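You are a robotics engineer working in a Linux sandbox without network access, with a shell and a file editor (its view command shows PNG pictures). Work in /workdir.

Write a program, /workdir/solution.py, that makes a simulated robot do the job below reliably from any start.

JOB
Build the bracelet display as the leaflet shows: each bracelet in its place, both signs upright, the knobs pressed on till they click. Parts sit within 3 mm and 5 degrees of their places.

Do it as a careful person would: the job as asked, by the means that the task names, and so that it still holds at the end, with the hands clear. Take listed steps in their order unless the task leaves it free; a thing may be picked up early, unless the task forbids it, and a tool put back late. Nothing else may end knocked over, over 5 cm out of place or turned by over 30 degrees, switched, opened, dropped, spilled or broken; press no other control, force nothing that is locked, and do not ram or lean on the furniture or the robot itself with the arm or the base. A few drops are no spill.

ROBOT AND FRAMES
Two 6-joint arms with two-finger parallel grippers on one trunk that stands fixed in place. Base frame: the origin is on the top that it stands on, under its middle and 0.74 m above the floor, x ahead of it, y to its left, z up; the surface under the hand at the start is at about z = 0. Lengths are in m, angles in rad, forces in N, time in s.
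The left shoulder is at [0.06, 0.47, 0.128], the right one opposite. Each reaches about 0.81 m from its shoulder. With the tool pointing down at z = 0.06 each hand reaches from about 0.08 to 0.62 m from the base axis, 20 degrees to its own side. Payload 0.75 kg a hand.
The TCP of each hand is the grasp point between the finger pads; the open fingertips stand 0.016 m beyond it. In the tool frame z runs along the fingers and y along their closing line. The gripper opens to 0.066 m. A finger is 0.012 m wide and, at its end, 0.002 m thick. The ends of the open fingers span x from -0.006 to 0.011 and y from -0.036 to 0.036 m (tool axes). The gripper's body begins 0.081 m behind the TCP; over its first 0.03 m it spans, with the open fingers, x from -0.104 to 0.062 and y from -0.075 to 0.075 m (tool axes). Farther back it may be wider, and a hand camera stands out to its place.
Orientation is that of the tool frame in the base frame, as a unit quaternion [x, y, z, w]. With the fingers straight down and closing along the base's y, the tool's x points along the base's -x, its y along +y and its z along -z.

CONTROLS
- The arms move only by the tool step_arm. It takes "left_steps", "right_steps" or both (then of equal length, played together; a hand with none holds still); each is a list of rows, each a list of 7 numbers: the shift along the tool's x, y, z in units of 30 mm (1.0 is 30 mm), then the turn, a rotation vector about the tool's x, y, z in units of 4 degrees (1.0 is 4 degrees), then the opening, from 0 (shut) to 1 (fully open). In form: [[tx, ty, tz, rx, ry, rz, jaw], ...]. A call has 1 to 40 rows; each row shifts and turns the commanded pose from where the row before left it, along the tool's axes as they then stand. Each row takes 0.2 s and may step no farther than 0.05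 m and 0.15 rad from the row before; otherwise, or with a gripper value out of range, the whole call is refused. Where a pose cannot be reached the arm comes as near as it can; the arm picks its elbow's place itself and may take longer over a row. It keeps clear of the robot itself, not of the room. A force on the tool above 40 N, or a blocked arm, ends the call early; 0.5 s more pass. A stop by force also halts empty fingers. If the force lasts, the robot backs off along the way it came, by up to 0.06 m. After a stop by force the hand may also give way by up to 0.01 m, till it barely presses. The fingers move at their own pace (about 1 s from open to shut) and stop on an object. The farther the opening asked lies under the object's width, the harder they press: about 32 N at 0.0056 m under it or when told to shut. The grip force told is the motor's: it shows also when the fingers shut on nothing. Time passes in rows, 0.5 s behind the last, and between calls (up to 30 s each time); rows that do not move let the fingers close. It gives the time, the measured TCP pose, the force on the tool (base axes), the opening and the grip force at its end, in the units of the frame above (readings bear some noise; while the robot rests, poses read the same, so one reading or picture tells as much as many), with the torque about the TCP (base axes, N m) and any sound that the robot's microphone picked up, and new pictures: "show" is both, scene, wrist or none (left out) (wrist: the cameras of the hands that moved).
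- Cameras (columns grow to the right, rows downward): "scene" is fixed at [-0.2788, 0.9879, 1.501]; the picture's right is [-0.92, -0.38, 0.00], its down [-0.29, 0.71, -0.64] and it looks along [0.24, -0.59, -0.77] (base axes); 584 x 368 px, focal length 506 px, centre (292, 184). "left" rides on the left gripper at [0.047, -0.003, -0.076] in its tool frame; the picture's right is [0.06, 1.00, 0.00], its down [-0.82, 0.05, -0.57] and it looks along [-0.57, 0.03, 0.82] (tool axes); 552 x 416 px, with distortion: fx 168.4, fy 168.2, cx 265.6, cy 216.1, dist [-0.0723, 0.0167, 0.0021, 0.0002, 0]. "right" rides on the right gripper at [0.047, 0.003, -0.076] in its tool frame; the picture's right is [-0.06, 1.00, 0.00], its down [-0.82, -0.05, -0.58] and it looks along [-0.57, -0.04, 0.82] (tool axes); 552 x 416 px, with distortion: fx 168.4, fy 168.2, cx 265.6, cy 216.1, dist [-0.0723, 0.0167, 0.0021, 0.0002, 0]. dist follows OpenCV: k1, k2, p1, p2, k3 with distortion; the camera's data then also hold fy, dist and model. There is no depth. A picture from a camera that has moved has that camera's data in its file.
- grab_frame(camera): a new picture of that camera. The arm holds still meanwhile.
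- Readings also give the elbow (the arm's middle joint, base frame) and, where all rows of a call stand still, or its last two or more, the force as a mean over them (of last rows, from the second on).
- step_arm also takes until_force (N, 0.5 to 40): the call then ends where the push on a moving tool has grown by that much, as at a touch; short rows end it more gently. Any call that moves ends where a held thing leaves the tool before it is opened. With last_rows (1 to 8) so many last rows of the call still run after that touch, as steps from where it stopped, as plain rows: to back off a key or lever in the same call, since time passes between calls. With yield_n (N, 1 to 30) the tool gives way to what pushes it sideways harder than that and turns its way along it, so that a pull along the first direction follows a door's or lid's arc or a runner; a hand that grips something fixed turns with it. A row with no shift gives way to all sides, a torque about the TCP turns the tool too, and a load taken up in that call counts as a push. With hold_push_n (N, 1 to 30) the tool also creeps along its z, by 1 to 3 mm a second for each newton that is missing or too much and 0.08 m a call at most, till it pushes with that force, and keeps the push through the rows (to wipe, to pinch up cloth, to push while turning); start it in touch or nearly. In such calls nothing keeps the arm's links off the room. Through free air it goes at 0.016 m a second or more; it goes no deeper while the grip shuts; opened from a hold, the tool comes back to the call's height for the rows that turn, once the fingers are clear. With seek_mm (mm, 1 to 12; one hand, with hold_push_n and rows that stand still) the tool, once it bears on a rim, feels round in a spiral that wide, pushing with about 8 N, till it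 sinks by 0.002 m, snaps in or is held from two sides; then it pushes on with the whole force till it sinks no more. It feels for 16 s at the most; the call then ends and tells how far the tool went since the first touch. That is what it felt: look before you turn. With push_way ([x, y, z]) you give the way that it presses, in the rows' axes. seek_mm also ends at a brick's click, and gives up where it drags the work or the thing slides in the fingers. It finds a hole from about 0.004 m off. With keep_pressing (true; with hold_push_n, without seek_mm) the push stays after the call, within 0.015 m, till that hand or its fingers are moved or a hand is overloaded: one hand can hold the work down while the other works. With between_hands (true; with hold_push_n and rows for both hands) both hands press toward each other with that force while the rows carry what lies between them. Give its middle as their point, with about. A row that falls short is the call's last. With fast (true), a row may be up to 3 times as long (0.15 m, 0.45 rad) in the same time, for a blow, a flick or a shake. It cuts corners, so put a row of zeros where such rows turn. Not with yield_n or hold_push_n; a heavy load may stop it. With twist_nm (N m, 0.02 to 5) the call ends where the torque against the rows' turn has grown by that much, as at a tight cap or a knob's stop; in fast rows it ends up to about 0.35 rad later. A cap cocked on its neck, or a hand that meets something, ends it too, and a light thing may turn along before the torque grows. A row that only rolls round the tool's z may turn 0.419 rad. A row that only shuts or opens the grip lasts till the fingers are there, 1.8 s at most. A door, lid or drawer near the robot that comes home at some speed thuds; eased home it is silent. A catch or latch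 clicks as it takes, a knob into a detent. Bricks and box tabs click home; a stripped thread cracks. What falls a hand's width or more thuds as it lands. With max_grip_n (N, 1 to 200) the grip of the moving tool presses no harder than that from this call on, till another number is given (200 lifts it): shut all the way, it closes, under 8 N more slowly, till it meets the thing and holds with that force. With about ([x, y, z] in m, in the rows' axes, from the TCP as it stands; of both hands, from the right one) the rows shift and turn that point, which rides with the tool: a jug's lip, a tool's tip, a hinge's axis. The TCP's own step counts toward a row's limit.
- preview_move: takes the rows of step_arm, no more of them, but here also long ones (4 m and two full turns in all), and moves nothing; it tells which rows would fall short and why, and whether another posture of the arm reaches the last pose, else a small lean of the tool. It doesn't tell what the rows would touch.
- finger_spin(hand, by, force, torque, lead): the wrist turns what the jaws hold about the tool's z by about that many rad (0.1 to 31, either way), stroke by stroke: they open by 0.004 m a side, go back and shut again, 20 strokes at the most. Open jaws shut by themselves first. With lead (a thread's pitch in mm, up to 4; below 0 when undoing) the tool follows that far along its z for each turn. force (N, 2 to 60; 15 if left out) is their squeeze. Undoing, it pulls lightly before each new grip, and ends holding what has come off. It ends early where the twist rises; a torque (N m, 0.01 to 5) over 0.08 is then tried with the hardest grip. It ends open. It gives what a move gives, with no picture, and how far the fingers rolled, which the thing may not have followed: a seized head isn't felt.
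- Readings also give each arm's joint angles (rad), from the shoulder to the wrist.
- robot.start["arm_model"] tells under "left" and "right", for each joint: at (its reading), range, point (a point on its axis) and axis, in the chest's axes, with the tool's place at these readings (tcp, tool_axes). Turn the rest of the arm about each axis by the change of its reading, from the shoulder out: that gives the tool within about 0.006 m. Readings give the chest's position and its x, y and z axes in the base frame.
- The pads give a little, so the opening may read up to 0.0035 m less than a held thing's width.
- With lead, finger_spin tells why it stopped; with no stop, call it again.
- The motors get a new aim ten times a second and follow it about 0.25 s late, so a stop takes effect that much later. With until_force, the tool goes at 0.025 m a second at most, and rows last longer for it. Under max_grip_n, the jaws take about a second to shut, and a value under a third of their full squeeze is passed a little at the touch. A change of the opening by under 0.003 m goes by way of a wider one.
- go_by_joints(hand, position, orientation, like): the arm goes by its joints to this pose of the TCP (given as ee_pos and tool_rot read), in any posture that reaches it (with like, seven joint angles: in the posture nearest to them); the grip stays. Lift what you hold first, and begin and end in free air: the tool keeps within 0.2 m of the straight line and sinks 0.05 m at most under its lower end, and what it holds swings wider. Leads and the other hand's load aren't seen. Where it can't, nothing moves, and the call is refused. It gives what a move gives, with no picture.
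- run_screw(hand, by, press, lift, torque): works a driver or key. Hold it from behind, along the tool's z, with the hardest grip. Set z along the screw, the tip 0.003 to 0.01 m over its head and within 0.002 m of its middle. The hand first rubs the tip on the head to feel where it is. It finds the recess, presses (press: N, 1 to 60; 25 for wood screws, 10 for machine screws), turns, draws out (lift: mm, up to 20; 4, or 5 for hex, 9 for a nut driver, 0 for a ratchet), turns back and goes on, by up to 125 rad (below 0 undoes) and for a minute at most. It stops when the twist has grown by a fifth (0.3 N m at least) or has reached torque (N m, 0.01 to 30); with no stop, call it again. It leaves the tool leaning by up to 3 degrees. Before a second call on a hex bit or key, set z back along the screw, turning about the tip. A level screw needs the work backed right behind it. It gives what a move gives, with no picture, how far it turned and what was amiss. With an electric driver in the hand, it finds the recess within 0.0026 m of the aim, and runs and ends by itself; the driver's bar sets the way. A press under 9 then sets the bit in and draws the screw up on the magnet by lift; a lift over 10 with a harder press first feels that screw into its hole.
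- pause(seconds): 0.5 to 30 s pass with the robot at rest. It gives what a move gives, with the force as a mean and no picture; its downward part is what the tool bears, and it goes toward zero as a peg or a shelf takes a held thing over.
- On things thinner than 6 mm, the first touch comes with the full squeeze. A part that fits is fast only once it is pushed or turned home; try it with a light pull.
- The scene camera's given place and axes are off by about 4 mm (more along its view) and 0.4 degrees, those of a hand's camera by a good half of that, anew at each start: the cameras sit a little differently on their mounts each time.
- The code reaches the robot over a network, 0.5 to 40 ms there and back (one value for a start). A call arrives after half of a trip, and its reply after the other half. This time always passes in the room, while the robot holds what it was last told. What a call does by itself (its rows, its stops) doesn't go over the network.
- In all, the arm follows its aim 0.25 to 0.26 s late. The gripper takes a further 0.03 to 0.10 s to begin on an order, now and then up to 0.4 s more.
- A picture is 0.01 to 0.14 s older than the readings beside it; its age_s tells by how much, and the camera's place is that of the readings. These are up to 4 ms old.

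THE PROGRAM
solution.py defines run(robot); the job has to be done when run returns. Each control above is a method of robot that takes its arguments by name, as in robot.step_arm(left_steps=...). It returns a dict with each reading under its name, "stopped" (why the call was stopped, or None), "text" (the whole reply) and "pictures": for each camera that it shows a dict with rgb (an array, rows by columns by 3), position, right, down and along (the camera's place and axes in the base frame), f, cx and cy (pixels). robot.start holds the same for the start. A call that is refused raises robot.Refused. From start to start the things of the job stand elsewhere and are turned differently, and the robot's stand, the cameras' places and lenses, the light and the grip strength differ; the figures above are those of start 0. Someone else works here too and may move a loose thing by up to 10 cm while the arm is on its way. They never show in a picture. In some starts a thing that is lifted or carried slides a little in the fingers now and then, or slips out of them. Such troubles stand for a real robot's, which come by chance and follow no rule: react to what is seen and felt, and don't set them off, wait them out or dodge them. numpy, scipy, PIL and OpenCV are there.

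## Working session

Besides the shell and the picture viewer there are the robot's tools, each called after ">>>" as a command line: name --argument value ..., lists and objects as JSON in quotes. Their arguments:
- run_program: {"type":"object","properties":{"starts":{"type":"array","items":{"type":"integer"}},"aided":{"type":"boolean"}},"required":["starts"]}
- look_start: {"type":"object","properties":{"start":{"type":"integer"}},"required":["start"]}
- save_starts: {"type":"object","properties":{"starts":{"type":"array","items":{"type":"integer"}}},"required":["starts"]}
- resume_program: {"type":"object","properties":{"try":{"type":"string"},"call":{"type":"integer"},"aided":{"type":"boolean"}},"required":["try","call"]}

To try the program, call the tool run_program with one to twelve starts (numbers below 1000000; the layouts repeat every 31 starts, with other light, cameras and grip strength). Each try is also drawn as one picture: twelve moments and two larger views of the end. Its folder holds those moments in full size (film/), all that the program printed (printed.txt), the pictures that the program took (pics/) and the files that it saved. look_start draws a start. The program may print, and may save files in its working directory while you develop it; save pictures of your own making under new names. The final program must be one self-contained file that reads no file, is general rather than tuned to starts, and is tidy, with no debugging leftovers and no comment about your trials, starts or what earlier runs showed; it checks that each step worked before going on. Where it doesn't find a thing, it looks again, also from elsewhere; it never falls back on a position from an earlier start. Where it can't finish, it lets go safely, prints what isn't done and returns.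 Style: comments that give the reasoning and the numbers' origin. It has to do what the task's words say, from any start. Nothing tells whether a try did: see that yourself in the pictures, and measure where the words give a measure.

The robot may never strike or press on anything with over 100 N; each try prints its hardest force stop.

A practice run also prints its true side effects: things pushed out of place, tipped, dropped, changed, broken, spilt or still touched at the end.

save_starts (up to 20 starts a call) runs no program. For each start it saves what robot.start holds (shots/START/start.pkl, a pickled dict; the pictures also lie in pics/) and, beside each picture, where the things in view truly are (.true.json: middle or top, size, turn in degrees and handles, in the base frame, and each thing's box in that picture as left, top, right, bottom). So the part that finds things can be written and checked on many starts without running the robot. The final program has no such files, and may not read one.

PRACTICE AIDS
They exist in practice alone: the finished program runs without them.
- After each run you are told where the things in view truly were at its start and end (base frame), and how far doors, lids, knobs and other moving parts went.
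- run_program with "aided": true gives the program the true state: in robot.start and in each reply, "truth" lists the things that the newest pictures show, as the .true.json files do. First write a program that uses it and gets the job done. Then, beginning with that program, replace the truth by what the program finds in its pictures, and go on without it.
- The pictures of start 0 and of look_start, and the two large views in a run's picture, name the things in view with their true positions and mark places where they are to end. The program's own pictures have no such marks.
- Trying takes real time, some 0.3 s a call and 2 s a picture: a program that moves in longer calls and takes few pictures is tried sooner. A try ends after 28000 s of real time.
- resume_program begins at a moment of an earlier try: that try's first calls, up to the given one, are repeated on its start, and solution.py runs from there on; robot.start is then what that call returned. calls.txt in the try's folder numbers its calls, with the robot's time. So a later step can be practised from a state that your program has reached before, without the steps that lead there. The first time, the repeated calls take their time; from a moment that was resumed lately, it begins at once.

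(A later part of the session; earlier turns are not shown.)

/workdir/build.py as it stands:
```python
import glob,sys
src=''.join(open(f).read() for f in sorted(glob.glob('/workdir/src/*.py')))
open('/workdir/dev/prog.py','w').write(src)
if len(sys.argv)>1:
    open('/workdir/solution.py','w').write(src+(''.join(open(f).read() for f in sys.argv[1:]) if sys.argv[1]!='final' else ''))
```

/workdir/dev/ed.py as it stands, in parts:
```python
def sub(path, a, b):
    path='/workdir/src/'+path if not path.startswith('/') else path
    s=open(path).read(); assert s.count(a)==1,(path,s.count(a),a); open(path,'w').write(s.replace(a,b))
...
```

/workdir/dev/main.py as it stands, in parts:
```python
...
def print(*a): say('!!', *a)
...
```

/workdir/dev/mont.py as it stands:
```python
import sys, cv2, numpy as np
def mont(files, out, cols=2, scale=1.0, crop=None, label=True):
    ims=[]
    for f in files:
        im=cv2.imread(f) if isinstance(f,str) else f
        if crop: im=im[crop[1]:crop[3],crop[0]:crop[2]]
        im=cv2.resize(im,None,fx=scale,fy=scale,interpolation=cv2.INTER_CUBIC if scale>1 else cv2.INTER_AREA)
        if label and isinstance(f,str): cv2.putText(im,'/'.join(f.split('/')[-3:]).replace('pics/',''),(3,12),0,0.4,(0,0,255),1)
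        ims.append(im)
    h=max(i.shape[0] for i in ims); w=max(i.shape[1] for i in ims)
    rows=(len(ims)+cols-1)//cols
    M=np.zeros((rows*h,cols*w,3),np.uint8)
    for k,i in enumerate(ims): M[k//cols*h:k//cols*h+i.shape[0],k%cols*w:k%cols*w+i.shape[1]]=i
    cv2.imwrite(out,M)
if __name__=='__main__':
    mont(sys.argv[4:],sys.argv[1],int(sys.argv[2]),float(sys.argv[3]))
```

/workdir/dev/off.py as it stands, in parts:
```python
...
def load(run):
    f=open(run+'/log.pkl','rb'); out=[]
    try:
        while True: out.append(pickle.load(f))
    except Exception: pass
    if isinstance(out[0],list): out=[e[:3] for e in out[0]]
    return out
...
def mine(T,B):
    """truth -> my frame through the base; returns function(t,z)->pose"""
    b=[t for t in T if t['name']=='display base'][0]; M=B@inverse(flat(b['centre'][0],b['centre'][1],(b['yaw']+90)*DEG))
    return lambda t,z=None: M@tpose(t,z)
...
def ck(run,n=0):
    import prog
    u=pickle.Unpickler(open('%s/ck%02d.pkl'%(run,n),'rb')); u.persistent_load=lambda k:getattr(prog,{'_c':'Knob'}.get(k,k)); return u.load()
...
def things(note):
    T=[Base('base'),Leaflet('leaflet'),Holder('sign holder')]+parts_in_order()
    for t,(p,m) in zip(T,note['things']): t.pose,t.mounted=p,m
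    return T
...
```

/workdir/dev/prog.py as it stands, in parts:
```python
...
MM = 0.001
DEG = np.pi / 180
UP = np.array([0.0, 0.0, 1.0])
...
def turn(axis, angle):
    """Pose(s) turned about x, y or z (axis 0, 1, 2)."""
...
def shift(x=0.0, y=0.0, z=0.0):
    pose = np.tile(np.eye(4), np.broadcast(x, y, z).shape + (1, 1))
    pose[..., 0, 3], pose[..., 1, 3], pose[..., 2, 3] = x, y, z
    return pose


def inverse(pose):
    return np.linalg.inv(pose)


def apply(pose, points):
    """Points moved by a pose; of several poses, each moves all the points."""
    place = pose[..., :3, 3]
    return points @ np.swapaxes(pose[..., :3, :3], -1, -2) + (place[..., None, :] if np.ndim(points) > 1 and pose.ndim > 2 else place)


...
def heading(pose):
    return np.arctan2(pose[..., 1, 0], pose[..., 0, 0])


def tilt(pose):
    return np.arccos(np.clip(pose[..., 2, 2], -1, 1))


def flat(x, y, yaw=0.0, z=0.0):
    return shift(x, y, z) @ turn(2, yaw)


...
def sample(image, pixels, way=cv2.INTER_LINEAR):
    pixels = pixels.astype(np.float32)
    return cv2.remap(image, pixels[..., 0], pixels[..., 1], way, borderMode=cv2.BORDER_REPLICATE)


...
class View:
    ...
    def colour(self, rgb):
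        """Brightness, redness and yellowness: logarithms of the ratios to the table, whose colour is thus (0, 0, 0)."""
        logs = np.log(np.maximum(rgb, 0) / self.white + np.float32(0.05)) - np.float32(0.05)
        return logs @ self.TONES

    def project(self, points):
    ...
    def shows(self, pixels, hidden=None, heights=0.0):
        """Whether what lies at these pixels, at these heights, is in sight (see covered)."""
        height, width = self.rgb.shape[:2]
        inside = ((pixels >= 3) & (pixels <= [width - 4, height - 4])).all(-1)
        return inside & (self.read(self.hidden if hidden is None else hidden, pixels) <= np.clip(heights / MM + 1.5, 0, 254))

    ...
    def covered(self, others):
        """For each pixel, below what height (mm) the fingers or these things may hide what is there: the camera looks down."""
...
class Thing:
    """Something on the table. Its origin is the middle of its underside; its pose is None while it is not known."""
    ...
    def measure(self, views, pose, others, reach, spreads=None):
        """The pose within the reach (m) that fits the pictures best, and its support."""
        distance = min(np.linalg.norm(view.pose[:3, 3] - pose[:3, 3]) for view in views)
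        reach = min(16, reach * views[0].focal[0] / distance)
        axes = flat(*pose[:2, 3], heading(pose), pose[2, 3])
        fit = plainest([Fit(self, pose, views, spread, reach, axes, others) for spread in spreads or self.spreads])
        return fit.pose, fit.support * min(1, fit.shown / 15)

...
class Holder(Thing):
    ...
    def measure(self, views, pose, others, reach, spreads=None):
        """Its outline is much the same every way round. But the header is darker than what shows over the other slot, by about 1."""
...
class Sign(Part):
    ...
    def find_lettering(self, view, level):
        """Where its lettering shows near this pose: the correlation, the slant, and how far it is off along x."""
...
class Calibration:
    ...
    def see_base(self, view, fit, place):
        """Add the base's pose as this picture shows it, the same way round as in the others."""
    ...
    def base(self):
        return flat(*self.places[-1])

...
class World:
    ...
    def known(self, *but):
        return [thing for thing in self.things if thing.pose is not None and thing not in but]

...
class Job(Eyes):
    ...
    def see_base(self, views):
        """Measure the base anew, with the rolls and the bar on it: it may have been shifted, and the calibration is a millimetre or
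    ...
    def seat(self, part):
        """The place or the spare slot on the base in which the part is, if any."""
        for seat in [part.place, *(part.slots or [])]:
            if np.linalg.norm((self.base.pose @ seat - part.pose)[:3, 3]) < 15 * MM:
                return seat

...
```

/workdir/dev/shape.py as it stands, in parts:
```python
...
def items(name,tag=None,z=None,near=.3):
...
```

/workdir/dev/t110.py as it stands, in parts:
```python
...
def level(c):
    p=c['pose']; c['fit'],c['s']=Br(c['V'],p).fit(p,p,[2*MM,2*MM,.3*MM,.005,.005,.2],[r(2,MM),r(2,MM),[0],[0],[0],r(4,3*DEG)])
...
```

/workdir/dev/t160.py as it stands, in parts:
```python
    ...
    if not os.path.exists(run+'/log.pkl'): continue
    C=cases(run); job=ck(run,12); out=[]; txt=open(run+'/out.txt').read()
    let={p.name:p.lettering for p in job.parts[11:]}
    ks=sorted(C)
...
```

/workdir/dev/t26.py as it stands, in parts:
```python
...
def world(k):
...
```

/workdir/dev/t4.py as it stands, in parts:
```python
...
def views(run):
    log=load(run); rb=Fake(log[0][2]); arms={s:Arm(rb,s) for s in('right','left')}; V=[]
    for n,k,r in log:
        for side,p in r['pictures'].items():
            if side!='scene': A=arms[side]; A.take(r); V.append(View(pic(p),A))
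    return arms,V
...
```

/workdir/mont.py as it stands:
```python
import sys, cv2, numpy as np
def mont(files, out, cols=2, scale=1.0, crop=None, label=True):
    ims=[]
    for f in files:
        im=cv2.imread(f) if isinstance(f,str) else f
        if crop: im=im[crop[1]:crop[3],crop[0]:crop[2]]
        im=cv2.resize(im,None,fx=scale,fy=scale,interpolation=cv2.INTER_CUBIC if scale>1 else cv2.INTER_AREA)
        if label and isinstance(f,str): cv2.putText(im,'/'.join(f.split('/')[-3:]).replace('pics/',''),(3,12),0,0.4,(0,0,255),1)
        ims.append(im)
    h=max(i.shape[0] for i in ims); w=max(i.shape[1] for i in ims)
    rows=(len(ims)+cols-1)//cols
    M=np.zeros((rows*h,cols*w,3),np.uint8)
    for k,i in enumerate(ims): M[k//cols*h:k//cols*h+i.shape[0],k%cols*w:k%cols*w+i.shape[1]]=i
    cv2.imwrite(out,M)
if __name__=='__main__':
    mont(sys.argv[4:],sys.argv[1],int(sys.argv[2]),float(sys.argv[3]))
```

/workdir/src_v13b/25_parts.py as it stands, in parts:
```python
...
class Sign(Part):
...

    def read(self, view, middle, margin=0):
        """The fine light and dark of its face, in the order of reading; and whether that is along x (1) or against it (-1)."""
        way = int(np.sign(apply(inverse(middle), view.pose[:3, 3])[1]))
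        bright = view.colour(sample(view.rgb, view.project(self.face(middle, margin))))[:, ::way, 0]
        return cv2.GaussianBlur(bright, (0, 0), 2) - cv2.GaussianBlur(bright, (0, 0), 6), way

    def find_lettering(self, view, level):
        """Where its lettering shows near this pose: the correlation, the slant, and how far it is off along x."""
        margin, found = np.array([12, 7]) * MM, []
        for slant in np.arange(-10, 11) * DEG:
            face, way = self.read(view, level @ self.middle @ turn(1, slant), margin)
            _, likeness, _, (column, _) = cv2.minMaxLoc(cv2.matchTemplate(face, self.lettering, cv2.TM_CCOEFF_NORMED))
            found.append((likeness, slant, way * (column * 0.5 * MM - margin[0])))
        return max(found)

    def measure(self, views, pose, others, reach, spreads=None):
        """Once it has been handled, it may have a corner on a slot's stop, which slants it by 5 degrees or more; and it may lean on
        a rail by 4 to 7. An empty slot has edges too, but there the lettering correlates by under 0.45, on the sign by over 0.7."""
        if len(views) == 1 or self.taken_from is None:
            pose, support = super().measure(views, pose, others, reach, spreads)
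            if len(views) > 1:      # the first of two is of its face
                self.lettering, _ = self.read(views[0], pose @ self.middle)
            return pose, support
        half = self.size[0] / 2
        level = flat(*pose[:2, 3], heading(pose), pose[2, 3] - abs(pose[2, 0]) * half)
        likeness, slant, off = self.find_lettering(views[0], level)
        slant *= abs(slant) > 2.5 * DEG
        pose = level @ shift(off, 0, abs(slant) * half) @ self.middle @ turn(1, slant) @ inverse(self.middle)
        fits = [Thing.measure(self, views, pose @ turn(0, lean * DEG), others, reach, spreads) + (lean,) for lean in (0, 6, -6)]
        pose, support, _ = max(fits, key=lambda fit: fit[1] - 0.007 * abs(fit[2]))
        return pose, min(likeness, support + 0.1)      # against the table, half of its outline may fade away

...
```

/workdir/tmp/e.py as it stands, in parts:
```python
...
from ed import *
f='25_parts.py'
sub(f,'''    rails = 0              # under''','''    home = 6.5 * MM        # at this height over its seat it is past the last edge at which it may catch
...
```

View /workdir/tmp/a.png

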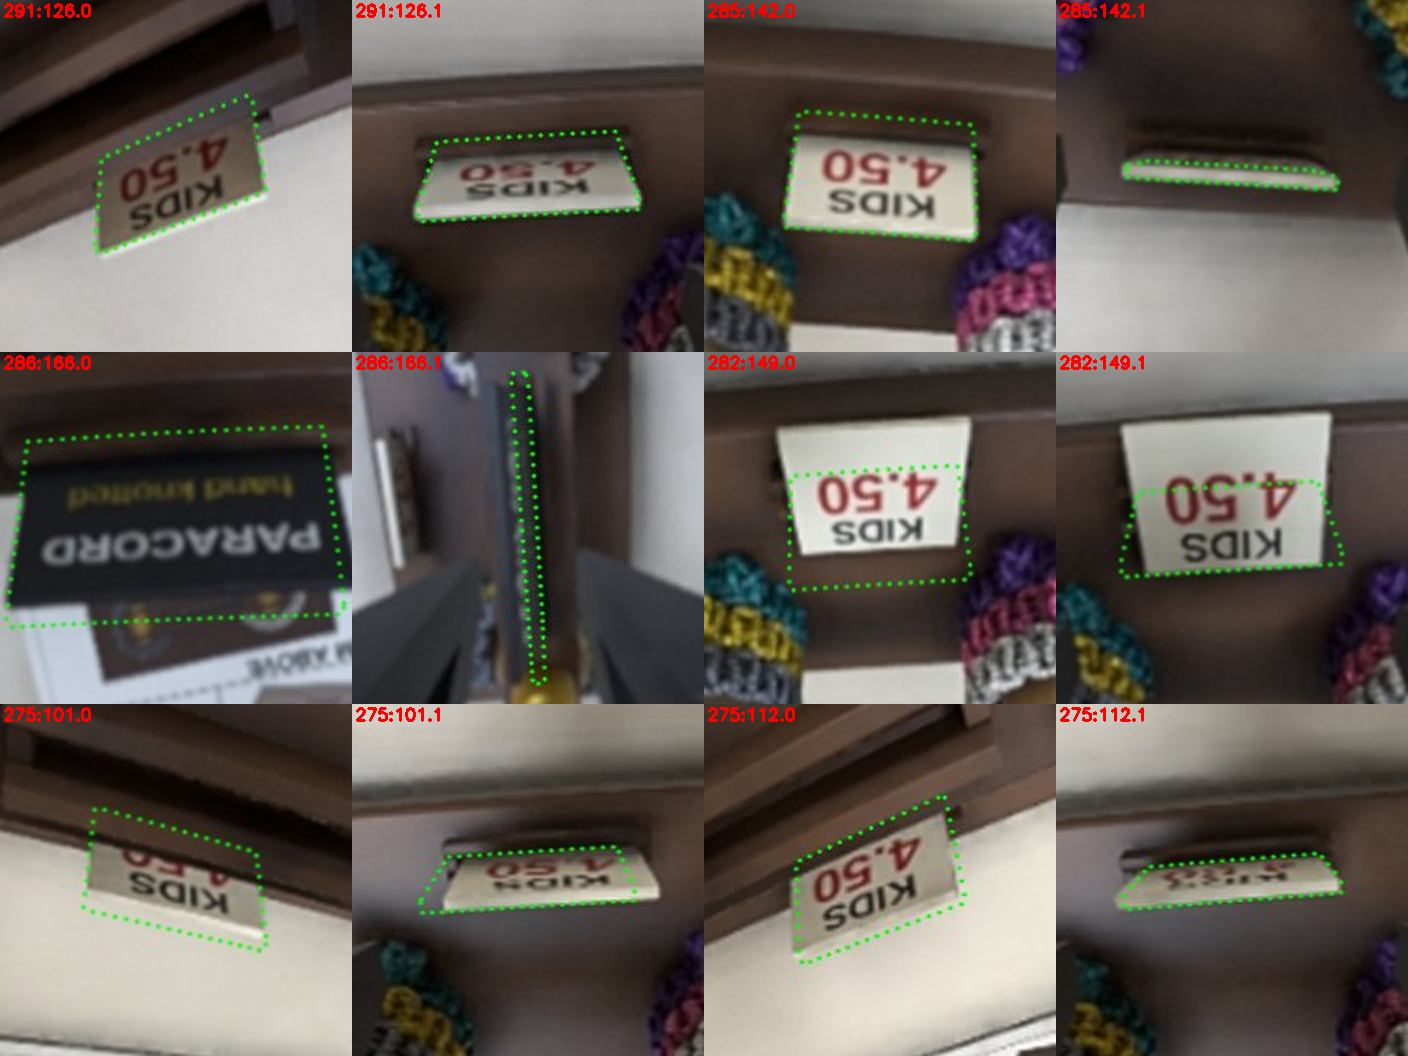

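```bash
cd /workdir; sed -i 's/job=ck(run,12)/job=ck(run,11)/; s/let={p.name:p.lettering for p in job.parts\[11:\]}/let={}/' dev/t160.py; python3 dev/t160.py runs/056_start275; cat > dev/t161.py <<'E'
from off import *
import copy
def setup(c,job):
    T=things(c['note']); job.base,job.leaflet,job.holder,job.parts=T[0],T[1],T[2],T[3:]; job.world.things=T
    part=[t for t in T if t.name==c['note']['thing']][0]; part.lettering=c['letters']; part.taken_from=np.eye(4); return part
def truth(c):
    t=c['truth']; b=[x for v in c['V']+list(c['extra'].values()) for x in v.truth or [] if x['name']=='display base']
    if not t or not b: return None
    b=b[-1]; B=flat(b['centre'][0],b['centre'][1],(b['yaw']+90)*DEG); return B,t
def main():
  for f in sys.argv[1:]:
    Cs=pickle.load(open(f,'rb')); job=ck(Cs[0]['run'],11); rows=[]
    for c in Cs:
        if c['holder'] or truth(c) is None: continue
        part=setup(c,job); B,t=truth(c); seat=job.seat(part)
        if seat is None: continue
        V=[copy.copy(v) for v in c['V']]; top=[copy.copy(c['extra']['top'])] if 'top' in c['extra'] else []
        job.see_base(top+V); pose=part.pose; others=job.world.known(part)
        off=apply(inverse(B@seat),np.array(t['centre']))*1e3
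        if np.hypot(*off[:2])>15: continue
        half=part.size[0]/2; level=flat(*pose[:2,3],heading(pose),pose[2,3]-abs(pose[2,0])*half)
        flip=np.sign(level[:3,0]@(job.base.pose@seat)[:3,0])
        L=[part.find_lettering(V[0],level@shift(z=4*MM)@turn(0,a*DEG)@shift(z=-4*MM)) for a in(0,7,-7)]
        lk,sl,o=max(L); sl*=abs(sl)>2.5*DEG
        p0=level@shift(o,0,abs(sl)*half)@part.middle@turn(1,sl)@inverse(part.middle)
        S={}
        for name,W in(('fh',V),('ft',V[:1]+top),('t',top)):
            if top or name=='fh': S[name]=[Thing.measure(part,W,p0@shift(z=4*MM)@turn(0,a*DEG)@shift(z=-4*MM),others,6*MM,part.seated_spreads)[1] for a in(0,7,-7)]
        d=0 if abs(off[1])<1.2 else 1 if off[1]*flip<0 else 2
        print(c['run'][-3:],c['k'],part.name[:2],'t%d'%t['tilt'],'x%.1f y%.1f'%(off[0],off[1]*flip),'->',d,'| L',*['%.2f'%l[0] for l in L],'s%.0f'%(max(L)[1]/DEG),*[('| %s '%n)+' '.join('%.2f'%s for s in v) for n,v in S.items()],
              '' if np.argmax([l[0] for l in L])==d else 'L!','' if np.argmax(S['fh'])==d else 'S!',flush=True)
if __name__=='__main__': main()
E
time (ls tmp/sg_056_*.pkl | xargs -P2 -n5 python3 dev/t161.py > tmp/t161.txt); sort -k1,1 -k2,2n tmp/t161.txt | awk '$4!="t0" || /!/' | cut -c1-140; wc -l tmp/t161.txt
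```

```text
runs/056_start275 32
275 101 pr t0 x0.1 y0.3 -> 0 | L 0.58 0.45 0.58 s-1 | fh 0.49 0.49 0.38 L! S!
275 105 pr t0 x1.0 y1.3 -> 2 | L 0.49 0.48 0.48 s-1 | fh 0.79 0.59 0.41 | ft 0.74 0.57 0.69 | t 0.91 0.81 0.72 L! S!
275 112 pr t7 x0.8 y-1.7 -> 1 | L 0.78 0.91 0.45 s0 | fh 0.36 0.53 0.25 | ft 0.66 0.69 0.37 | t 0.83 0.83 0.30  
275 117 pr t7 x0.8 y-1.7 -> 1 | L 0.52 0.67 0.48 s2 | fh 0.39 0.50 0.35  
275 122 pr t0 x-1.1 y0.5 -> 0 | L 0.56 0.44 0.58 s-1 | fh 0.47 0.51 0.37 L! S!
275 125 pr t0 x-1.1 y0.5 -> 0 | L 0.68 0.56 0.65 s-1 | fh 0.68 0.57 0.73  S!
282 126 pr t6 x0.4 y-2.3 -> 1 | L 0.83 0.92 0.67 s0 | fh 0.92 0.98 0.62 | ft 1.00 1.00 0.87 | t 1.00 1.00 0.75  
282 131 pr t6 x0.4 y-2.3 -> 1 | L 0.83 0.93 0.59 s0 | fh 1.00 1.00 0.42  S!
282 136 pr t10 x0.4 y-2.3 -> 1 | L 0.82 0.90 0.38 s-7 | fh 0.99 1.00 0.45  
282 138 pr t10 x0.4 y-2.3 -> 1 | L 0.82 0.91 0.55 s-6 | fh 1.00 1.00 0.93  S!
282 142 pr t7 x-1.7 y-3.1 -> 1 | L 0.82 0.92 0.60 s0 | fh 1.00 1.00 0.49  S!
282 144 pr t7 x-1.7 y-3.1 -> 1 | L 0.81 0.91 0.69 s0 | fh 1.00 1.00 0.65  S!
282 149 pr t90 x0.7 y0.7 -> 0 | L 0.78 0.47 0.71 s-2 | fh 0.45 0.47 0.26  S!
282 159 he t7 x-0.2 y3.0 -> 2 | L 0.85 0.60 0.96 s0 | fh 0.60 0.55 0.85 | ft 0.78 0.39 0.90 | t 0.68 0.36 0.92  
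282 164 he t7 x-0.2 y3.0 -> 2 | L 0.85 0.58 0.94 s0 | fh 0.58 0.44 0.90  
282 173 he t7 x0.3 y-2.1 -> 1 | L 0.88 0.95 0.68 s1 | fh 0.75 0.91 0.58 | ft 0.62 0.85 0.67 | t 0.64 0.82 0.37  
282 178 he t7 x0.3 y-2.1 -> 1 | L 0.87 0.95 0.68 s1 | fh 0.78 0.96 0.48  
282 183 he t5 x6.5 y-0.8 -> 0 | L 0.95 0.90 0.82 s-5 | fh 0.89 0.53 0.35  
282 185 he t5 x6.5 y-0.8 -> 0 | L 0.94 0.89 0.83 s-5 | fh 0.79 0.46 0.49  
282 189 he t5 x0.4 y-1.1 -> 0 | L 0.96 0.90 0.85 s-5 | fh 0.89 0.75 0.40  
282 191 he t5 x0.4 y-1.1 -> 0 | L 0.95 0.89 0.84 s-6 | fh 0.90 0.74 0.53  
283 110 pr t0 x0.0 y-0.5 -> 0 | L 0.94 0.84 0.82 s0 | fh 0.92 0.94 0.67  S!
283 121 pr t6 x0.3 y-2.5 -> 1 | L 0.88 0.94 0.64 s0 | fh 0.73 0.96 0.44 | ft 1.00 1.00 0.79 | t 0.50 1.00 0.46  
283 126 pr t6 x0.3 y-2.5 -> 1 | L 0.87 0.94 0.62 s0 | fh 1.00 1.00 0.51  S!
283 135 pr t0 x1.2 y-0.5 -> 0 | L 0.95 0.85 0.82 s0 | fh 0.93 0.93 0.65 | ft 1.00 0.98 0.98 | t 0.94 0.68 0.95  S!
283 155 he t7 x2.2 y2.0 -> 2 | L 0.82 0.62 0.96 s1 | fh 0.63 0.54 0.86 | ft 0.61 0.43 0.88 | t 0.71 0.41 0.90  
283 160 he t7 x2.2 y2.0 -> 2 | L 0.82 0.62 0.97 s1 | fh 0.73 0.37 0.91  
285 136 pr t0 x-1.7 y-1.3 -> 1 | L 0.95 0.83 0.83 s0 | fh 0.99 0.94 0.81 | ft 1.00 1.00 0.78 | t 1.00 1.00 0.57 L! S!
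285 142 pr t5 x-2.1 y0.9 -> 0 | L 0.87 0.66 0.92 s0 | fh 0.96 0.61 0.98 | ft 1.00 0.39 1.00 | t 1.00 0.21 1.00 L! S!
285 155 he t7 x1.0 y2.4 -> 2 | L 0.80 0.57 0.94 s0 | fh 0.63 0.48 0.94 | ft 0.75 0.58 0.86 | t 0.70 0.51 0.83  
285 160 he t7 x1.0 y2.4 -> 2 | L 0.81 0.57 0.95 s0 | fh 0.62 0.42 0.97  
285 169 he t7 x1.5 y-3.4 -> 1 | L 0.81 0.94 0.43 s0 | fh 0.52 0.80 0.48 | ft 0.77 0.95 0.48 | t 0.76 0.93 0.44  
285 174 he t7 x1.5 y-3.4 -> 1 | L 0.82 0.95 0.54 s0 | fh 0.54 0.96 0.45  
285 179 he t0 x1.2 y-1.2 -> 1 | L 0.95 0.86 0.74 s0 | fh 0.98 0.63 0.55 L! S!
286 133 pr t0 x-1.6 y-0.8 -> 0 | L 0.94 0.88 0.86 s0 | fh 0.92 0.93 0.78 | ft 0.99 0.94 0.89 | t 0.97 0.34 0.72  S!
286 140 pr t7 x-1.2 y1.4 -> 2 | L 0.86 0.68 0.91 s0 | fh 0.92 0.30 1.00 | ft 0.96 0.29 0.99 | t 0.96 0.14 0.96  
286 145 pr t7 x-1.2 y1.4 -> 2 | L 0.85 0.69 0.93 s0 | fh 0.92 0.34 0.97  
286 150 pr t7 x-0.6 y-0.5 -> 0 | L 0.94 0.87 0.90 s-7 | fh 0.92 0.88 0.83  
286 152 pr t7 x-0.6 y-0.5 -> 0 | L 0.94 0.89 0.90 s-7 | fh 0.93 0.89 0.89  
286 166 he t7 x0.3 y2.6 -> 2 | L 0.88 0.75 0.96 s1 | fh 0.62 0.63 0.70 | ft 0.62 0.30 0.79 | t 0.55 0.31 0.79  
286 173 he t7 x0.9 y-2.5 -> 1 | L 0.91 0.95 0.72 s1 | fh 0.69 0.83 0.34 | ft 0.69 0.90 0.34 | t 0.46 0.92 0.33  
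286 178 he t7 x0.9 y-2.5 -> 1 | L 0.91 0.96 0.71 s0 | fh 0.71 0.83 0.49  
287 114 pr t7 x-1.3 y1.4 -> 2 | L 0.86 0.66 0.91 s0 | fh 0.93 0.21 1.00 | ft 0.93 0.18 0.94 | t 0.31 0.16 0.85  
287 119 pr t7 x-1.3 y1.4 -> 2 | L 0.83 0.66 0.90 s0 | fh 0.89 0.34 0.96  
287 124 pr t7 x-0.5 y-0.5 -> 0 | L 0.93 0.87 0.87 s-7 | fh 0.88 0.89 0.82  S!
287 126 pr t7 x-0.5 y-0.5 -> 0 | L 0.92 0.87 0.89 s-7 | fh 0.88 0.62 0.87  
287 134 pr t7 x0.8 y0.8 -> 0 | L 0.86 0.66 0.90 s1 | fh 0.92 0.20 1.00 | ft 0.95 0.22 0.96 | t 0.26 0.13 0.90 L! S!
287 139 pr t7 x0.8 y0.8 -> 0 | L 0.84 0.66 0.91 s0 | fh 0.88 0.33 0.97 L! S!
287 144 pr t7 x1.5 y-1.1 -> 0 | L 0.92 0.86 0.87 s-7 | fh 0.86 0.84 0.78  
287 146 pr t7 x1.5 y-1.1 -> 0 | L 0.92 0.87 0.88 s-7 | fh 0.85 0.63 0.84  
287 150 pr t0 x-0.7 y-0.8 -> 0 | L 0.93 0.89 0.81 s0 | fh 0.88 0.89 0.78  S!
287 174 he t7 x-0.2 y3.2 -> 2 | L 0.86 0.66 0.95 s1 | fh 0.49 0.42 0.89 | ft 0.56 0.41 0.93 | t 0.60 0.39 0.91  
287 179 he t7 x-0.2 y3.2 -> 2 | L 0.87 0.72 0.95 s0 | fh 0.79 0.35 0.88  
287 188 he t7 x-0.2 y-2.2 -> 1 | L 0.91 0.94 0.76 s1 | fh 0.60 0.79 0.23 | ft 0.64 0.91 0.35 | t 0.60 0.86 0.34  
287 193 he t7 x-0.2 y-2.2 -> 1 | L 0.91 0.94 0.75 s1 | fh 0.75 0.93 0.34  
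287 198 he t0 x0.6 y1.4 -> 2 | L 0.94 0.90 0.88 s1 | fh 0.82 0.54 0.43 L! S!
289 136 pr t5 x-1.2 y1.5 -> 2 | L 0.87 0.69 0.90 s1 | fh 0.78 0.50 0.92 | ft 0.89 0.58 1.00 | t 0.70 0.13 1.00  
289 141 pr t5 x-1.2 y1.5 -> 2 | L 0.86 0.67 0.92 s0 | fh 0.85 0.52 0.97  
289 156 he t7 x0.8 y3.0 -> 2 | L 0.85 0.60 0.95 s0 | fh 0.52 0.34 0.91 | ft 0.52 0.39 0.88 | t 0.77 0.62 0.90  
289 161 he t7 x0.8 y3.0 -> 2 | L 0.84 0.68 0.95 s0 | fh 0.81 0.38 0.80  S!
289 170 he t7 x-0.3 y-3.0 -> 1 | L 0.86 0.93 0.61 s0 | fh 0.67 0.94 0.41 | ft 0.70 0.79 0.29 | t 0.80 0.85 0.30  
289 175 he t7 x-0.3 y-3.0 -> 1 | L 0.87 0.94 0.57 s0 | fh 0.77 0.90 0.26  
289 180 he t7 x-1.2 y3.0 -> 2 | L 0.85 0.67 0.94 s0 | fh 0.49 0.37 0.92  
289 182 he t7 x-1.2 y3.0 -> 2 | L 0.84 0.71 0.96 s0 | fh 0.74 0.38 0.90  
291 115 pr t0 x-0.2 y-1.3 -> 1 | L 0.88 0.70 0.73 s-1 | fh 0.88 0.84 0.70 L! S!
291 126 pr t7 x1.2 y1.5 -> 2 | L 0.80 0.44 0.91 s0 | fh 0.87 0.27 0.91 | ft 0.65 0.35 0.86 | t 0.60 0.18 0.93  
291 133 pr t7 x-0.8 y1.7 -> 2 | L 0.78 0.42 0.92 s0 | fh 0.89 0.25 0.91 | ft 0.67 0.29 0.62 | t 0.56 0.21 0.93  
291 153 he t7 x0.2 y3.0 -> 2 | L 0.88 0.65 0.94 s0 | fh 0.64 0.47 0.93 | ft 0.67 0.24 0.97 | t 0.64 0.19 0.97  
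291 158 he t7 x0.2 y3.0 -> 2 | L 0.88 0.53 0.94 s1 | fh 0.77 0.39 0.88  
291 167 he t7 x0.8 y-3.1 -> 1 | L 0.82 0.95 0.69 s0 | fh 0.47 0.93 0.35 | ft 0.48 0.95 0.22 | t 0.72 0.91 0.22  
291 172 he t7 x0.8 y-3.1 -> 1 | L 0.83 0.95 0.69 s0 | fh 0.80 0.94 0.31  
291 177 he t5 x3.9 y-1.3 -> 1 | L 0.96 0.87 0.85 s-6 | fh 0.95 0.75 0.43 L! S!
291 179 he t5 x3.9 y-1.3 -> 1 | L 0.96 0.71 0.86 s-6 | fh 0.94 0.69 0.69 L! S!
306 103 pr t7 x1.4 y1.9 -> 2 | L 0.85 0.66 0.95 s0 | fh 0.47 0.30 0.67  
306 112 pr t7 x-0.2 y1.6 -> 2 | L 0.75 0.45 0.94 s-1 | fh 0.37 0.30 0.87 | ft 0.58 0.34 0.73 | t 0.55 0.38 0.78  
306 117 pr t7 x-0.2 y1.6 -> 2 | L 0.77 0.42 0.91 s-1 | fh 0.69 0.25 0.78  
306 140 pr t7 x-0.2 y1.6 -> 2 | L 0.74 0.45 0.94 s-1 | fh 0.43 0.27 0.88 | ft 0.60 0.39 0.74 | t 0.65 0.46 0.80  
306 145 pr t7 x-0.2 y1.6 -> 2 | L 0.77 0.43 0.92 s-1 | fh 0.74 0.29 0.78  
306 160 he t7 x1.8 y2.1 -> 2 | L 0.87 0.62 0.95 s0 | fh 0.54 0.36 0.94 | ft 0.55 0.34 0.93 | t 0.69 0.21 0.95  
306 165 he t7 x1.8 y2.1 -> 2 | L 0.89 0.64 0.96 s0 | fh 0.78 0.39 0.90  
306 174 he t7 x1.1 y-2.0 -> 1 | L 0.86 0.96 0.68 s0 | fh 0.62 0.96 0.53 | ft 0.53 0.91 0.61 | t 0.64 0.91 0.55  
306 179 he t7 x1.1 y-2.0 -> 1 | L 0.86 0.94 0.64 s-1 | fh 0.82 0.89 0.51  
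337 115 pr t6 x0.3 y-2.3 -> 1 | L 0.63 0.62 0.45 s-1 | fh 0.70 0.78 0.60 L! 
337 117 pr t6 x0.3 y-2.3 -> 1 | L 0.72 0.80 0.56 s-1 | fh 0.81 0.90 0.26  
337 127 pr t0 x0.1 y-0.3 -> 0 | L 0.60 0.57 0.65 s-2 | fh 0.71 0.78 0.67 L! S!
337 138 pr t7 x-0.0 y1.7 -> 2 | L 0.77 0.48 0.82 s0 | fh 0.32 0.25 0.84 | ft 0.56 0.33 0.71 | t 0.56 0.16 0.75  
337 143 pr t7 x-0.0 y1.7 -> 2 | L 0.79 0.49 0.87 s-1 | fh 0.30 0.22 0.65  
337 172 he t7 x2.0 y2.1 -> 2 | L 0.88 0.68 0.95 s0 | fh 0.61 0.33 0.91 | ft 0.67 0.29 0.86 | t 0.69 0.23 0.84  
337 177 he t7 x2.0 y2.1 -> 2 | L 0.89 0.69 0.95 s0 | fh 0.80 0.35 0.93  
337 186 he t7 x2.5 y-2.8 -> 1 | L 0.87 0.95 0.69 s-1 | fh 0.60 0.91 0.58 | ft 0.65 0.91 0.55 | t 0.66 0.96 0.60  
337 191 he t7 x2.5 y-2.8 -> 1 | L 0.87 0.93 0.63 s0 | fh 0.60 0.87 0.42  
153 tmp/t161.txt
real	0m38.824s
user	1m7.196s
sys	0m0.373s
```

```bash
cd /workdir; rm -rf src_v13b; cat dev/ed.py; grep -n "def hides" -A14 src/50_world.py; cd dev; cat > e160.py <<'E'
from ed import *
sub('25_parts.py','''    def read(self, view, middle, margin=0):
        """The fine light and dark of its face, in the order of reading; and whether that is along x (1) or against it (-1)."""
        way = int(np.sign(apply(inverse(middle), view.pose[:3, 3])[1]))
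        bright = view.colour(sample(view.rgb, view.project(self.face(middle, margin))))[:, ::way, 0]
        return cv2.GaussianBlur(bright, (0, 0), 2) - cv2.GaussianBlur(bright, (0, 0), 6), way

    def find_lettering(self, view, level):
        """Where its lettering shows near this pose: the correlation, the slant, and how far it is off along x."""
        margin, found = np.array([12, 7]) * MM, []
        for slant in np.arange(-10, 11) * DEG:
            face, way = self.read(view, level @ self.middle @ turn(1, slant), margin)
            _, likeness, _, (column, _) = cv2.minMaxLoc(cv2.matchTemplate(face, self.lettering, cv2.TM_CCOEFF_NORMED))
            found.append((likeness, slant, way * (column * 0.5 * MM - margin[0])))
        return max(found)
''','''    def read(self, view, middle, hidden, margin=0):
        """The fine light and dark of its face, in the order of reading, and blank where it is hidden; and whether that order is
        along x (1) or against it (-1)."""
        way = int(np.sign(apply(inverse(middle), view.pose[:3, 3])[1]))
        points = self.face(middle, margin)[:, ::way]
        pixels = view.project(points)
        bright, shown = view.colour(sample(view.rgb, pixels))[..., 0], np.float32(view.shows(pixels, hidden, points[..., 2]))
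        fine, coarse = (cv2.GaussianBlur(bright * shown, (0, 0), blur) / (cv2.GaussianBlur(shown, (0, 0), blur) + 1e-6)
                        for blur in (2, 6))
        return (fine - coarse) * shown, way

    def find_lettering(self, view, level, hidden):
        """How well its lettering correlates near this pose; and the pose, moved along the slot and slanted, at which it does."""
        margin, found = np.array([12, 7]) * MM, []
        for slant in np.arange(-10, 11) * DEG:
            face, way = self.read(view, level @ self.middle @ turn(1, slant), hidden, margin)
            _, likeness, _, (column, _) = cv2.minMaxLoc(cv2.matchTemplate(face, self.lettering, cv2.TM_CCOEFF_NORMED))
            found.append((likeness, slant * (abs(slant) > 2.5 * DEG), way * (column * 0.5 * MM - margin[0])))
        likeness, slant, off = max(found)
        return likeness, level @ shift(off, 0, abs(slant) * self.size[0] / 2) @ self.middle @ turn(1, slant) @ inverse(self.middle)
''')
sub('25_parts.py','self.lettering, _ = self.read(views[0], pose @ self.middle)','self.lettering, _ = self.read(views[0], pose @ self.middle, views[0].hidden)')
E
python3 e160.py; cd ..; python3 build.py; cat > dev/t162.py <<'E'
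from t161 import *
for f in sys.argv[1:]:
    Cs=pickle.load(open(f,'rb')); job=ck(Cs[0]['run'],11)
    for c in Cs:
        if c['holder'] or truth(c) is None: continue
        part=setup(c,job); B,t=truth(c); seat=job.seat(part)
        if seat is None: continue
        V=[copy.copy(v) for v in c['V']]
        job.see_base(V); pose=part.pose; others=job.world.known(part)
        off=apply(inverse(B@seat),np.array(t['centre']))*1e3
        half=part.size[0]/2; level=flat(*pose[:2,3],heading(pose),pose[2,3]-abs(pose[2,0])*half)
        flip=np.sign(level[:3,0]@(job.base.pose@seat)[:3,0]); hid=V[0].covered(others)
        L=[part.find_lettering(V[0],level@shift(z=4*MM)@turn(0,a*DEG)@shift(z=-4*MM),hid) for a in(0,7,-7)]
        F=[Thing.measure(part,V,l[1],others,6*MM,part.seated_spreads) for l in L]
        i=int(np.argmax([l[0] for l in L])); mine=apply(inverse(job.base.pose@seat)@F[i][0],part.size[1]/2*UP)*1e3
        print(c['run'][-3:],c['k'],part.name[:2],'t%d'%t['tilt'],'far' if np.hypot(*off[:2])>15 else 'ok','x%.1f y%.1f'%(off[0],off[1]),'| L',*['%.2f'%l[0] for l in L],'| S',*['%.2f'%s for _,s in F],
          '->',i,'t%.0f x%.1f y%.1f'%(tilt(F[i][0])/DEG,mine[0],mine[1]),'!'*int(abs(tilt(F[i][0])/DEG-t['tilt'])>3),flush=True)
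E
time (ls tmp/sg_056_*.pkl | xargs -P2 -n5 python3 dev/t162.py > tmp/t162.txt); sort -k1,1 -k2,2n tmp/t162.txt | awk '/!/ || $1==275 || $1==337 || $1==306' | cut -c1-140; wc -l tmp/t162.txt
```

```text
def sub(path, a, b):
    path='/workdir/src/'+path if not path.startswith('/') else path
    s=open(path).read(); assert s.count(a)==1,(path,s.count(a),a); open(path,'w').write(s.replace(a,b))
def cut(path, a, b, new):
    """replace from the start of a up to the start of b (None: the end)"""
    path='/workdir/src/'+path if not path.startswith('/') else path
    s=open(path).read(); i=s.index(a); j=len(s) if b is None else s.index(b,i); open(path,'w').write(s[:i]+new+s[j:])
93:    def hides(self, points, eyes):
94-        """For each eye, whether a thing stands between it and one of the points."""
95-        rays = np.linspace(points[:, None], eyes, 40)[4:]      # their first 2 cm or so lie in the thing that is looked at
96-        return np.any([solid.distance(thing.pose, rays) < 2 * MM for thing in self.known() for solid in thing.solids], (0, 1, 2))
97-
98-    def route(self, arm, goal):
99-        """Joint angles to pass through: straight if that is clear, else with both ends raised, and drawn in if need be."""
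100-        load = None if arm.part is None else moved(arm.held, np.vstack([solid.balls() for solid in arm.part.solids]))
101-        best, best_lack = None, np.inf
102-        ways = [(0, 0)] + [(height, inwards) for inwards in (0, 0.06, 0.12) for height in (0.04, 0.08, 0.13, 0.19)]
103-        for height, inwards in ways:
104-            corners = [arm.joints] + [arm.raised(end, height, inwards) for end in (arm.joints, goal) if height] + [goal]
105-            path = np.vstack([np.linspace(a, b, int(np.abs(b - a) @ [25, 25, 20, 10, 10, 6]) + 2)      # a posture every 2 cm or so
106-                              for a, b in zip(corners, corners[1:])])
107-            gaps = self.gaps(arm, path, arm.opening, load, [arm.part])
275 96 pr t0 ok x-0.7 y-1.1 | L 0.93 0.86 0.79 | S 0.62 0.54 0.47 -> 0 t0 x-0.3 y-0.1 
275 101 pr t0 ok x0.1 y-0.3 | L 0.46 0.44 0.45 | S 0.49 0.49 0.39 -> 0 t0 x-5.5 y1.2 
275 105 pr t0 ok x1.0 y-1.3 | L 0.50 0.46 0.52 | S 0.79 0.62 0.43 -> 2 t7 x0.8 y-1.5 !
275 112 pr t7 ok x0.8 y1.7 | L 0.78 0.89 0.47 | S 0.35 0.53 0.28 -> 1 t8 x1.2 y3.5 
275 117 pr t7 ok x0.8 y1.7 | L 0.56 0.57 0.51 | S 0.39 0.50 0.34 -> 1 t7 x-5.9 y4.0 
275 122 pr t0 ok x-1.1 y-0.5 | L 0.47 0.45 0.46 | S 0.47 0.50 0.39 -> 0 t1 x-6.6 y1.4 
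275 125 pr t0 ok x-1.1 y-0.5 | L 0.73 0.66 0.71 | S 0.65 0.59 0.73 -> 0 t0 x-2.0 y1.9 
275 132 pr t90 far x3.1 y107.8 | L 0.16 0.14 0.23 | S 0.42 0.26 0.37 -> 2 t7 x5.3 y0.3 !
275 136 pr t90 far x3.1 y49.3 | L 0.22 0.24 0.27 | S 0.24 0.18 0.14 -> 2 t7 x-13.1 y2.1 !
275 141 pr t90 far x3.1 y49.3 | L 0.22 0.28 0.22 | S 0.45 0.49 0.37 -> 1 t12 x-4.2 y-0.5 !
275 144 pr t90 far x3.1 y107.8 | L 0.12 0.13 0.10 | S 0.40 0.33 0.40 -> 1 t12 x13.3 y-1.8 !
275 146 pr t90 far x3.1 y49.3 | L 0.19 0.23 0.16 | S 0.24 0.26 0.25 -> 1 t12 x-4.1 y-3.3 !
275 149 pr t90 far x3.1 y107.8 | L 0.24 0.29 0.21 | S 0.27 0.26 0.27 -> 1 t12 x-11.5 y-2.2 !
275 151 pr t90 far x3.1 y49.3 | L 0.29 0.18 0.32 | S 0.55 0.42 0.47 -> 2 t12 x10.9 y0.5 !
275 156 pr t90 far x3.1 y49.3 | L 0.22 0.28 0.16 | S 0.23 0.23 0.25 -> 1 t12 x-3.6 y-2.1 !
275 159 pr t90 far x3.1 y107.8 | L 0.22 0.18 0.27 | S 0.31 0.39 0.33 -> 2 t12 x10.0 y1.6 !
275 161 pr t90 far x3.1 y49.3 | L 0.28 0.22 0.30 | S 0.26 0.23 0.24 -> 2 t12 x11.2 y2.7 !
275 164 pr t90 far x3.1 y107.8 | L 0.17 0.22 0.15 | S 0.23 0.25 0.24 -> 1 t12 x-8.8 y-2.2 !
275 166 pr t90 far x3.1 y49.3 | L 0.24 0.19 0.21 | S 0.53 0.53 0.32 -> 0 t10 x-2.9 y-1.7 !
275 169 pr t90 far x3.1 y107.8 | L 0.19 0.23 0.17 | S 0.24 0.22 0.22 -> 1 t12 x-5.6 y-2.9 !
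275 171 pr t90 far x3.1 y49.3 | L 0.23 0.31 0.19 | S 0.18 0.16 0.42 -> 1 t12 x-6.7 y-3.2 !
282 149 pr t90 ok x0.7 y0.7 | L 0.77 0.41 0.75 | S 0.45 0.45 0.45 -> 0 t0 x0.9 y-0.5 !
282 178 he t7 ok x0.3 y-2.1 | L 0.36 0.36 0.33 | S 0.78 0.96 0.48 -> 0 t2 x-0.2 y-3.5 !
286 162 he t0 ok x0.9 y0.7 | L 0.25 0.23 0.24 | S 0.73 0.68 0.42 -> 0 t9 x1.9 y-0.0 !
286 173 he t7 ok x0.9 y-2.5 | L 0.22 0.23 0.18 | S 0.66 0.68 0.40 -> 1 t12 x3.5 y-2.0 !
286 178 he t7 ok x0.9 y-2.5 | L 0.26 0.27 0.22 | S 0.40 0.71 0.38 -> 1 t12 x2.2 y-3.5 !
286 183 he t0 ok x-0.7 y-0.9 | L 0.28 0.28 0.27 | S 0.68 0.55 0.43 -> 0 t9 x0.6 y-0.1 !
287 188 he t7 ok x-0.2 y-2.2 | L 0.42 0.42 0.38 | S 0.72 0.79 0.46 -> 0 t3 x1.0 y-0.2 !
306 103 pr t7 ok x1.4 y-1.9 | L 0.86 0.70 0.94 | S 0.47 0.30 0.67 -> 2 t7 x1.2 y-2.2 
306 108 pr t0 ok x-1.8 y-0.5 | L 0.75 0.70 0.66 | S 0.88 0.88 0.72 -> 0 t0 x-0.9 y-0.2 
306 112 pr t7 ok x-0.2 y1.6 | L 0.77 0.45 0.93 | S 0.35 0.29 0.87 -> 2 t7 x-0.1 y2.8 
306 117 pr t7 ok x-0.2 y1.6 | L 0.77 0.44 0.87 | S 0.70 0.28 0.78 -> 2 t7 x-0.5 y2.1 
306 122 pr t0 ok x0.9 y-0.3 | L 0.71 0.69 0.63 | S 0.89 0.41 0.65 -> 0 t0 x0.5 y0.2 
306 126 pr t0 ok x-0.1 y-0.4 | L 0.83 0.75 0.73 | S 0.88 0.47 0.69 -> 0 t0 x-0.8 y0.3 
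306 133 pr t0 ok x0.9 y-0.3 | L 0.80 0.75 0.70 | S 0.88 0.42 0.63 -> 0 t0 x0.0 y0.7 
306 140 pr t7 ok x-0.2 y1.6 | L 0.75 0.46 0.94 | S 0.41 0.29 0.88 -> 2 t7 x-0.6 y2.7 
306 145 pr t7 ok x-0.2 y1.6 | L 0.77 0.44 0.89 | S 0.74 0.33 0.78 -> 2 t7 x-0.5 y2.0 
306 150 pr t0 ok x0.9 y-0.3 | L 0.82 0.74 0.72 | S 0.91 0.41 0.70 -> 0 t0 x-0.0 y0.4 
306 156 he t0 ok x2.0 y-0.9 | L 0.90 0.79 0.81 | S 0.89 0.61 0.72 -> 0 t0 x0.9 y0.3 
306 160 he t7 ok x1.8 y2.1 | L 0.70 0.50 0.75 | S 0.54 0.36 0.94 -> 2 t7 x1.3 y3.1 
306 165 he t7 ok x1.8 y2.1 | L 0.73 0.52 0.79 | S 0.78 0.39 0.90 -> 2 t7 x1.1 y3.2 
306 170 he t0 ok x1.0 y0.0 | L 0.95 0.81 0.86 | S 0.88 0.55 0.79 -> 0 t1 x0.8 y-0.2 
306 174 he t7 ok x1.1 y-2.0 | L 0.86 0.96 0.69 | S 0.62 0.96 0.53 -> 1 t7 x0.7 y-2.4 
306 179 he t7 ok x1.1 y-2.0 | L 0.85 0.95 0.62 | S 0.82 0.89 0.48 -> 1 t7 x0.2 y-2.6 
306 184 he t0 ok x0.9 y1.0 | L 0.96 0.79 0.90 | S 0.92 0.63 0.68 -> 0 t0 x0.4 y0.2 
337 110 pr t0 ok x0.3 y-1.0 | L 0.94 0.88 0.80 | S 0.64 0.38 0.44 -> 0 t0 x0.6 y-0.4 
337 115 pr t6 ok x0.3 y-2.3 | L 0.53 0.61 0.32 | S 0.70 0.80 0.43 -> 1 t7 x-1.0 y-0.5 
337 117 pr t6 ok x0.3 y-2.3 | L 0.59 0.69 0.45 | S 0.81 0.90 0.31 -> 1 t7 x-0.6 y-1.9 
337 122 pr t0 ok x0.2 y-0.0 | L 0.94 0.89 0.81 | S 0.60 0.43 0.44 -> 0 t0 x-0.1 y0.2 
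337 127 pr t0 ok x0.1 y-0.3 | L 0.69 0.68 0.61 | S 0.71 0.78 0.67 -> 0 t0 x-0.4 y0.2 
337 131 pr t0 ok x1.1 y-0.2 | L 0.79 0.76 0.71 | S 0.81 0.40 0.69 -> 0 t0 x0.4 y0.6 
337 138 pr t7 ok x-0.0 y1.7 | L 0.80 0.53 0.85 | S 0.32 0.30 0.84 -> 2 t7 x-0.8 y2.5 
337 143 pr t7 ok x-0.0 y1.7 | L 0.79 0.50 0.87 | S 0.28 0.23 0.65 -> 2 t8 x-1.4 y3.7 
337 148 pr t0 ok x1.1 y-0.2 | L 0.74 0.71 0.68 | S 0.88 0.36 0.64 -> 0 t0 x0.8 y0.3 
337 152 pr t0 ok x1.1 y-0.2 | L 0.62 0.64 0.55 | S 0.88 0.39 0.61 -> 1 t7 x1.6 y-1.5 !
337 159 pr t0 ok x1.1 y-0.2 | L 0.80 0.76 0.72 | S 0.85 0.39 0.65 -> 0 t0 x1.2 y0.4 
337 168 he t0 ok x1.3 y-0.9 | L 0.89 0.80 0.80 | S 0.90 0.55 0.55 -> 0 t0 x1.0 y-0.1 
337 172 he t7 ok x2.0 y2.1 | L 0.71 0.54 0.76 | S 0.62 0.34 0.91 -> 2 t7 x0.9 y3.2 
337 177 he t7 ok x2.0 y2.1 | L 0.71 0.56 0.75 | S 0.80 0.33 0.93 -> 2 t7 x0.8 y3.5 
337 182 he t0 ok x1.2 y0.1 | L 0.92 0.81 0.86 | S 0.80 0.51 0.47 -> 0 t0 x-0.0 y0.3 
337 186 he t7 ok x2.5 y-2.8 | L 0.85 0.95 0.69 | S 0.60 0.91 0.57 -> 1 t7 x1.1 y-2.2 
337 191 he t7 ok x2.5 y-2.8 | L 0.85 0.93 0.60 | S 0.60 0.87 0.45 -> 1 t7 x0.7 y-2.5 
337 196 he t0 ok x1.1 y1.0 | L 0.93 0.83 0.86 | S 0.94 0.43 0.51 -> 0 t0 x0.5 y0.3 
167 tmp/t162.txt
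real	0m39.368s
user	1m10.922s
sys	0m0.454s
```

```bash
cd /workdir; cat > dev/t163.py <<'E'
from t161 import *
ims=[]
for s,ks in(('275',(101,105,112,117,122,125)),('337',(115,117,127,131,143,152))):
    Cs=pickle.load(open('tmp/sg_056_start%s.pkl'%s,'rb')); job=ck(Cs[0]['run'],11)
    for c in Cs:
        if c['k'] not in ks: continue
        part=setup(c,job); V=[copy.copy(v) for v in c['V']]; p0=V[0].pose.copy(); job.see_base(V); v=V[0]
        G=job.base.pose@part.place; eye=apply(inverse(G@part.middle),v.pose[:3,3]); way=int(np.sign(eye[1]))
        P=part.face(G@part.middle,np.array([12,12])*MM)[::-1,::way]; px=v.project(P); im=sample(v.rgb[...,::-1].copy(),px,cv2.INTER_CUBIC)
        sh=v.shows(px,v.covered(job.world.known(part)),P[...,2]); im[~sh]=im[~sh]*.7+np.array([70,0,0])
        im=cv2.resize(im,None,fx=2,fy=2); cv2.putText(im,'%s:%d %.0fdeg'%(s,c['k'],np.arctan2(abs(eye[1]),eye[2])/DEG),(3,16),0,.55,(0,0,255),2); ims.append(im)
        print(s,c['k'],(eye*1e3).round(),((v.pose-p0)[:3,3]*1e3).round(1))
cv2.imwrite('tmp/a.png',np.vstack([np.hstack(ims[i:i+6]) for i in(0,6)]))
E
python3 dev/t163.py
```

```text
275 101 [ 23. -95. 138.] [-1.4  5.7 -7.4]
275 105 [ 36. -98. 143.] [-1. -3. -2.]
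275 112 [-37. -91. 145.] [-4.5 -0.2 -4.3]
275 117 [ 23. -95. 139.] [ -5.6   7.4 -10.3]
275 122 [ 24. -97. 141.] [-2.5  6.8 -8. ]
275 125 [  28. -107.  171.] [-4.5 -1.6 -3.3]
337 115 [  37. -105.  167.] [-5.6 -1.3 -3.3]
337 117 [  27. -104.  169.] [-0.9  1.   0.8]
337 127 [  35. -105.  164.] [-3.1 -0.6 -2.2]
337 131 [  36. -103.  165.] [-1.  -0.2 -1.4]
337 143 [-38. -89. 140.] [-5.3  1.8 -3.6]
337 152 [  38. -107.  165.] [-1.1 -1.1 -1.6]
```

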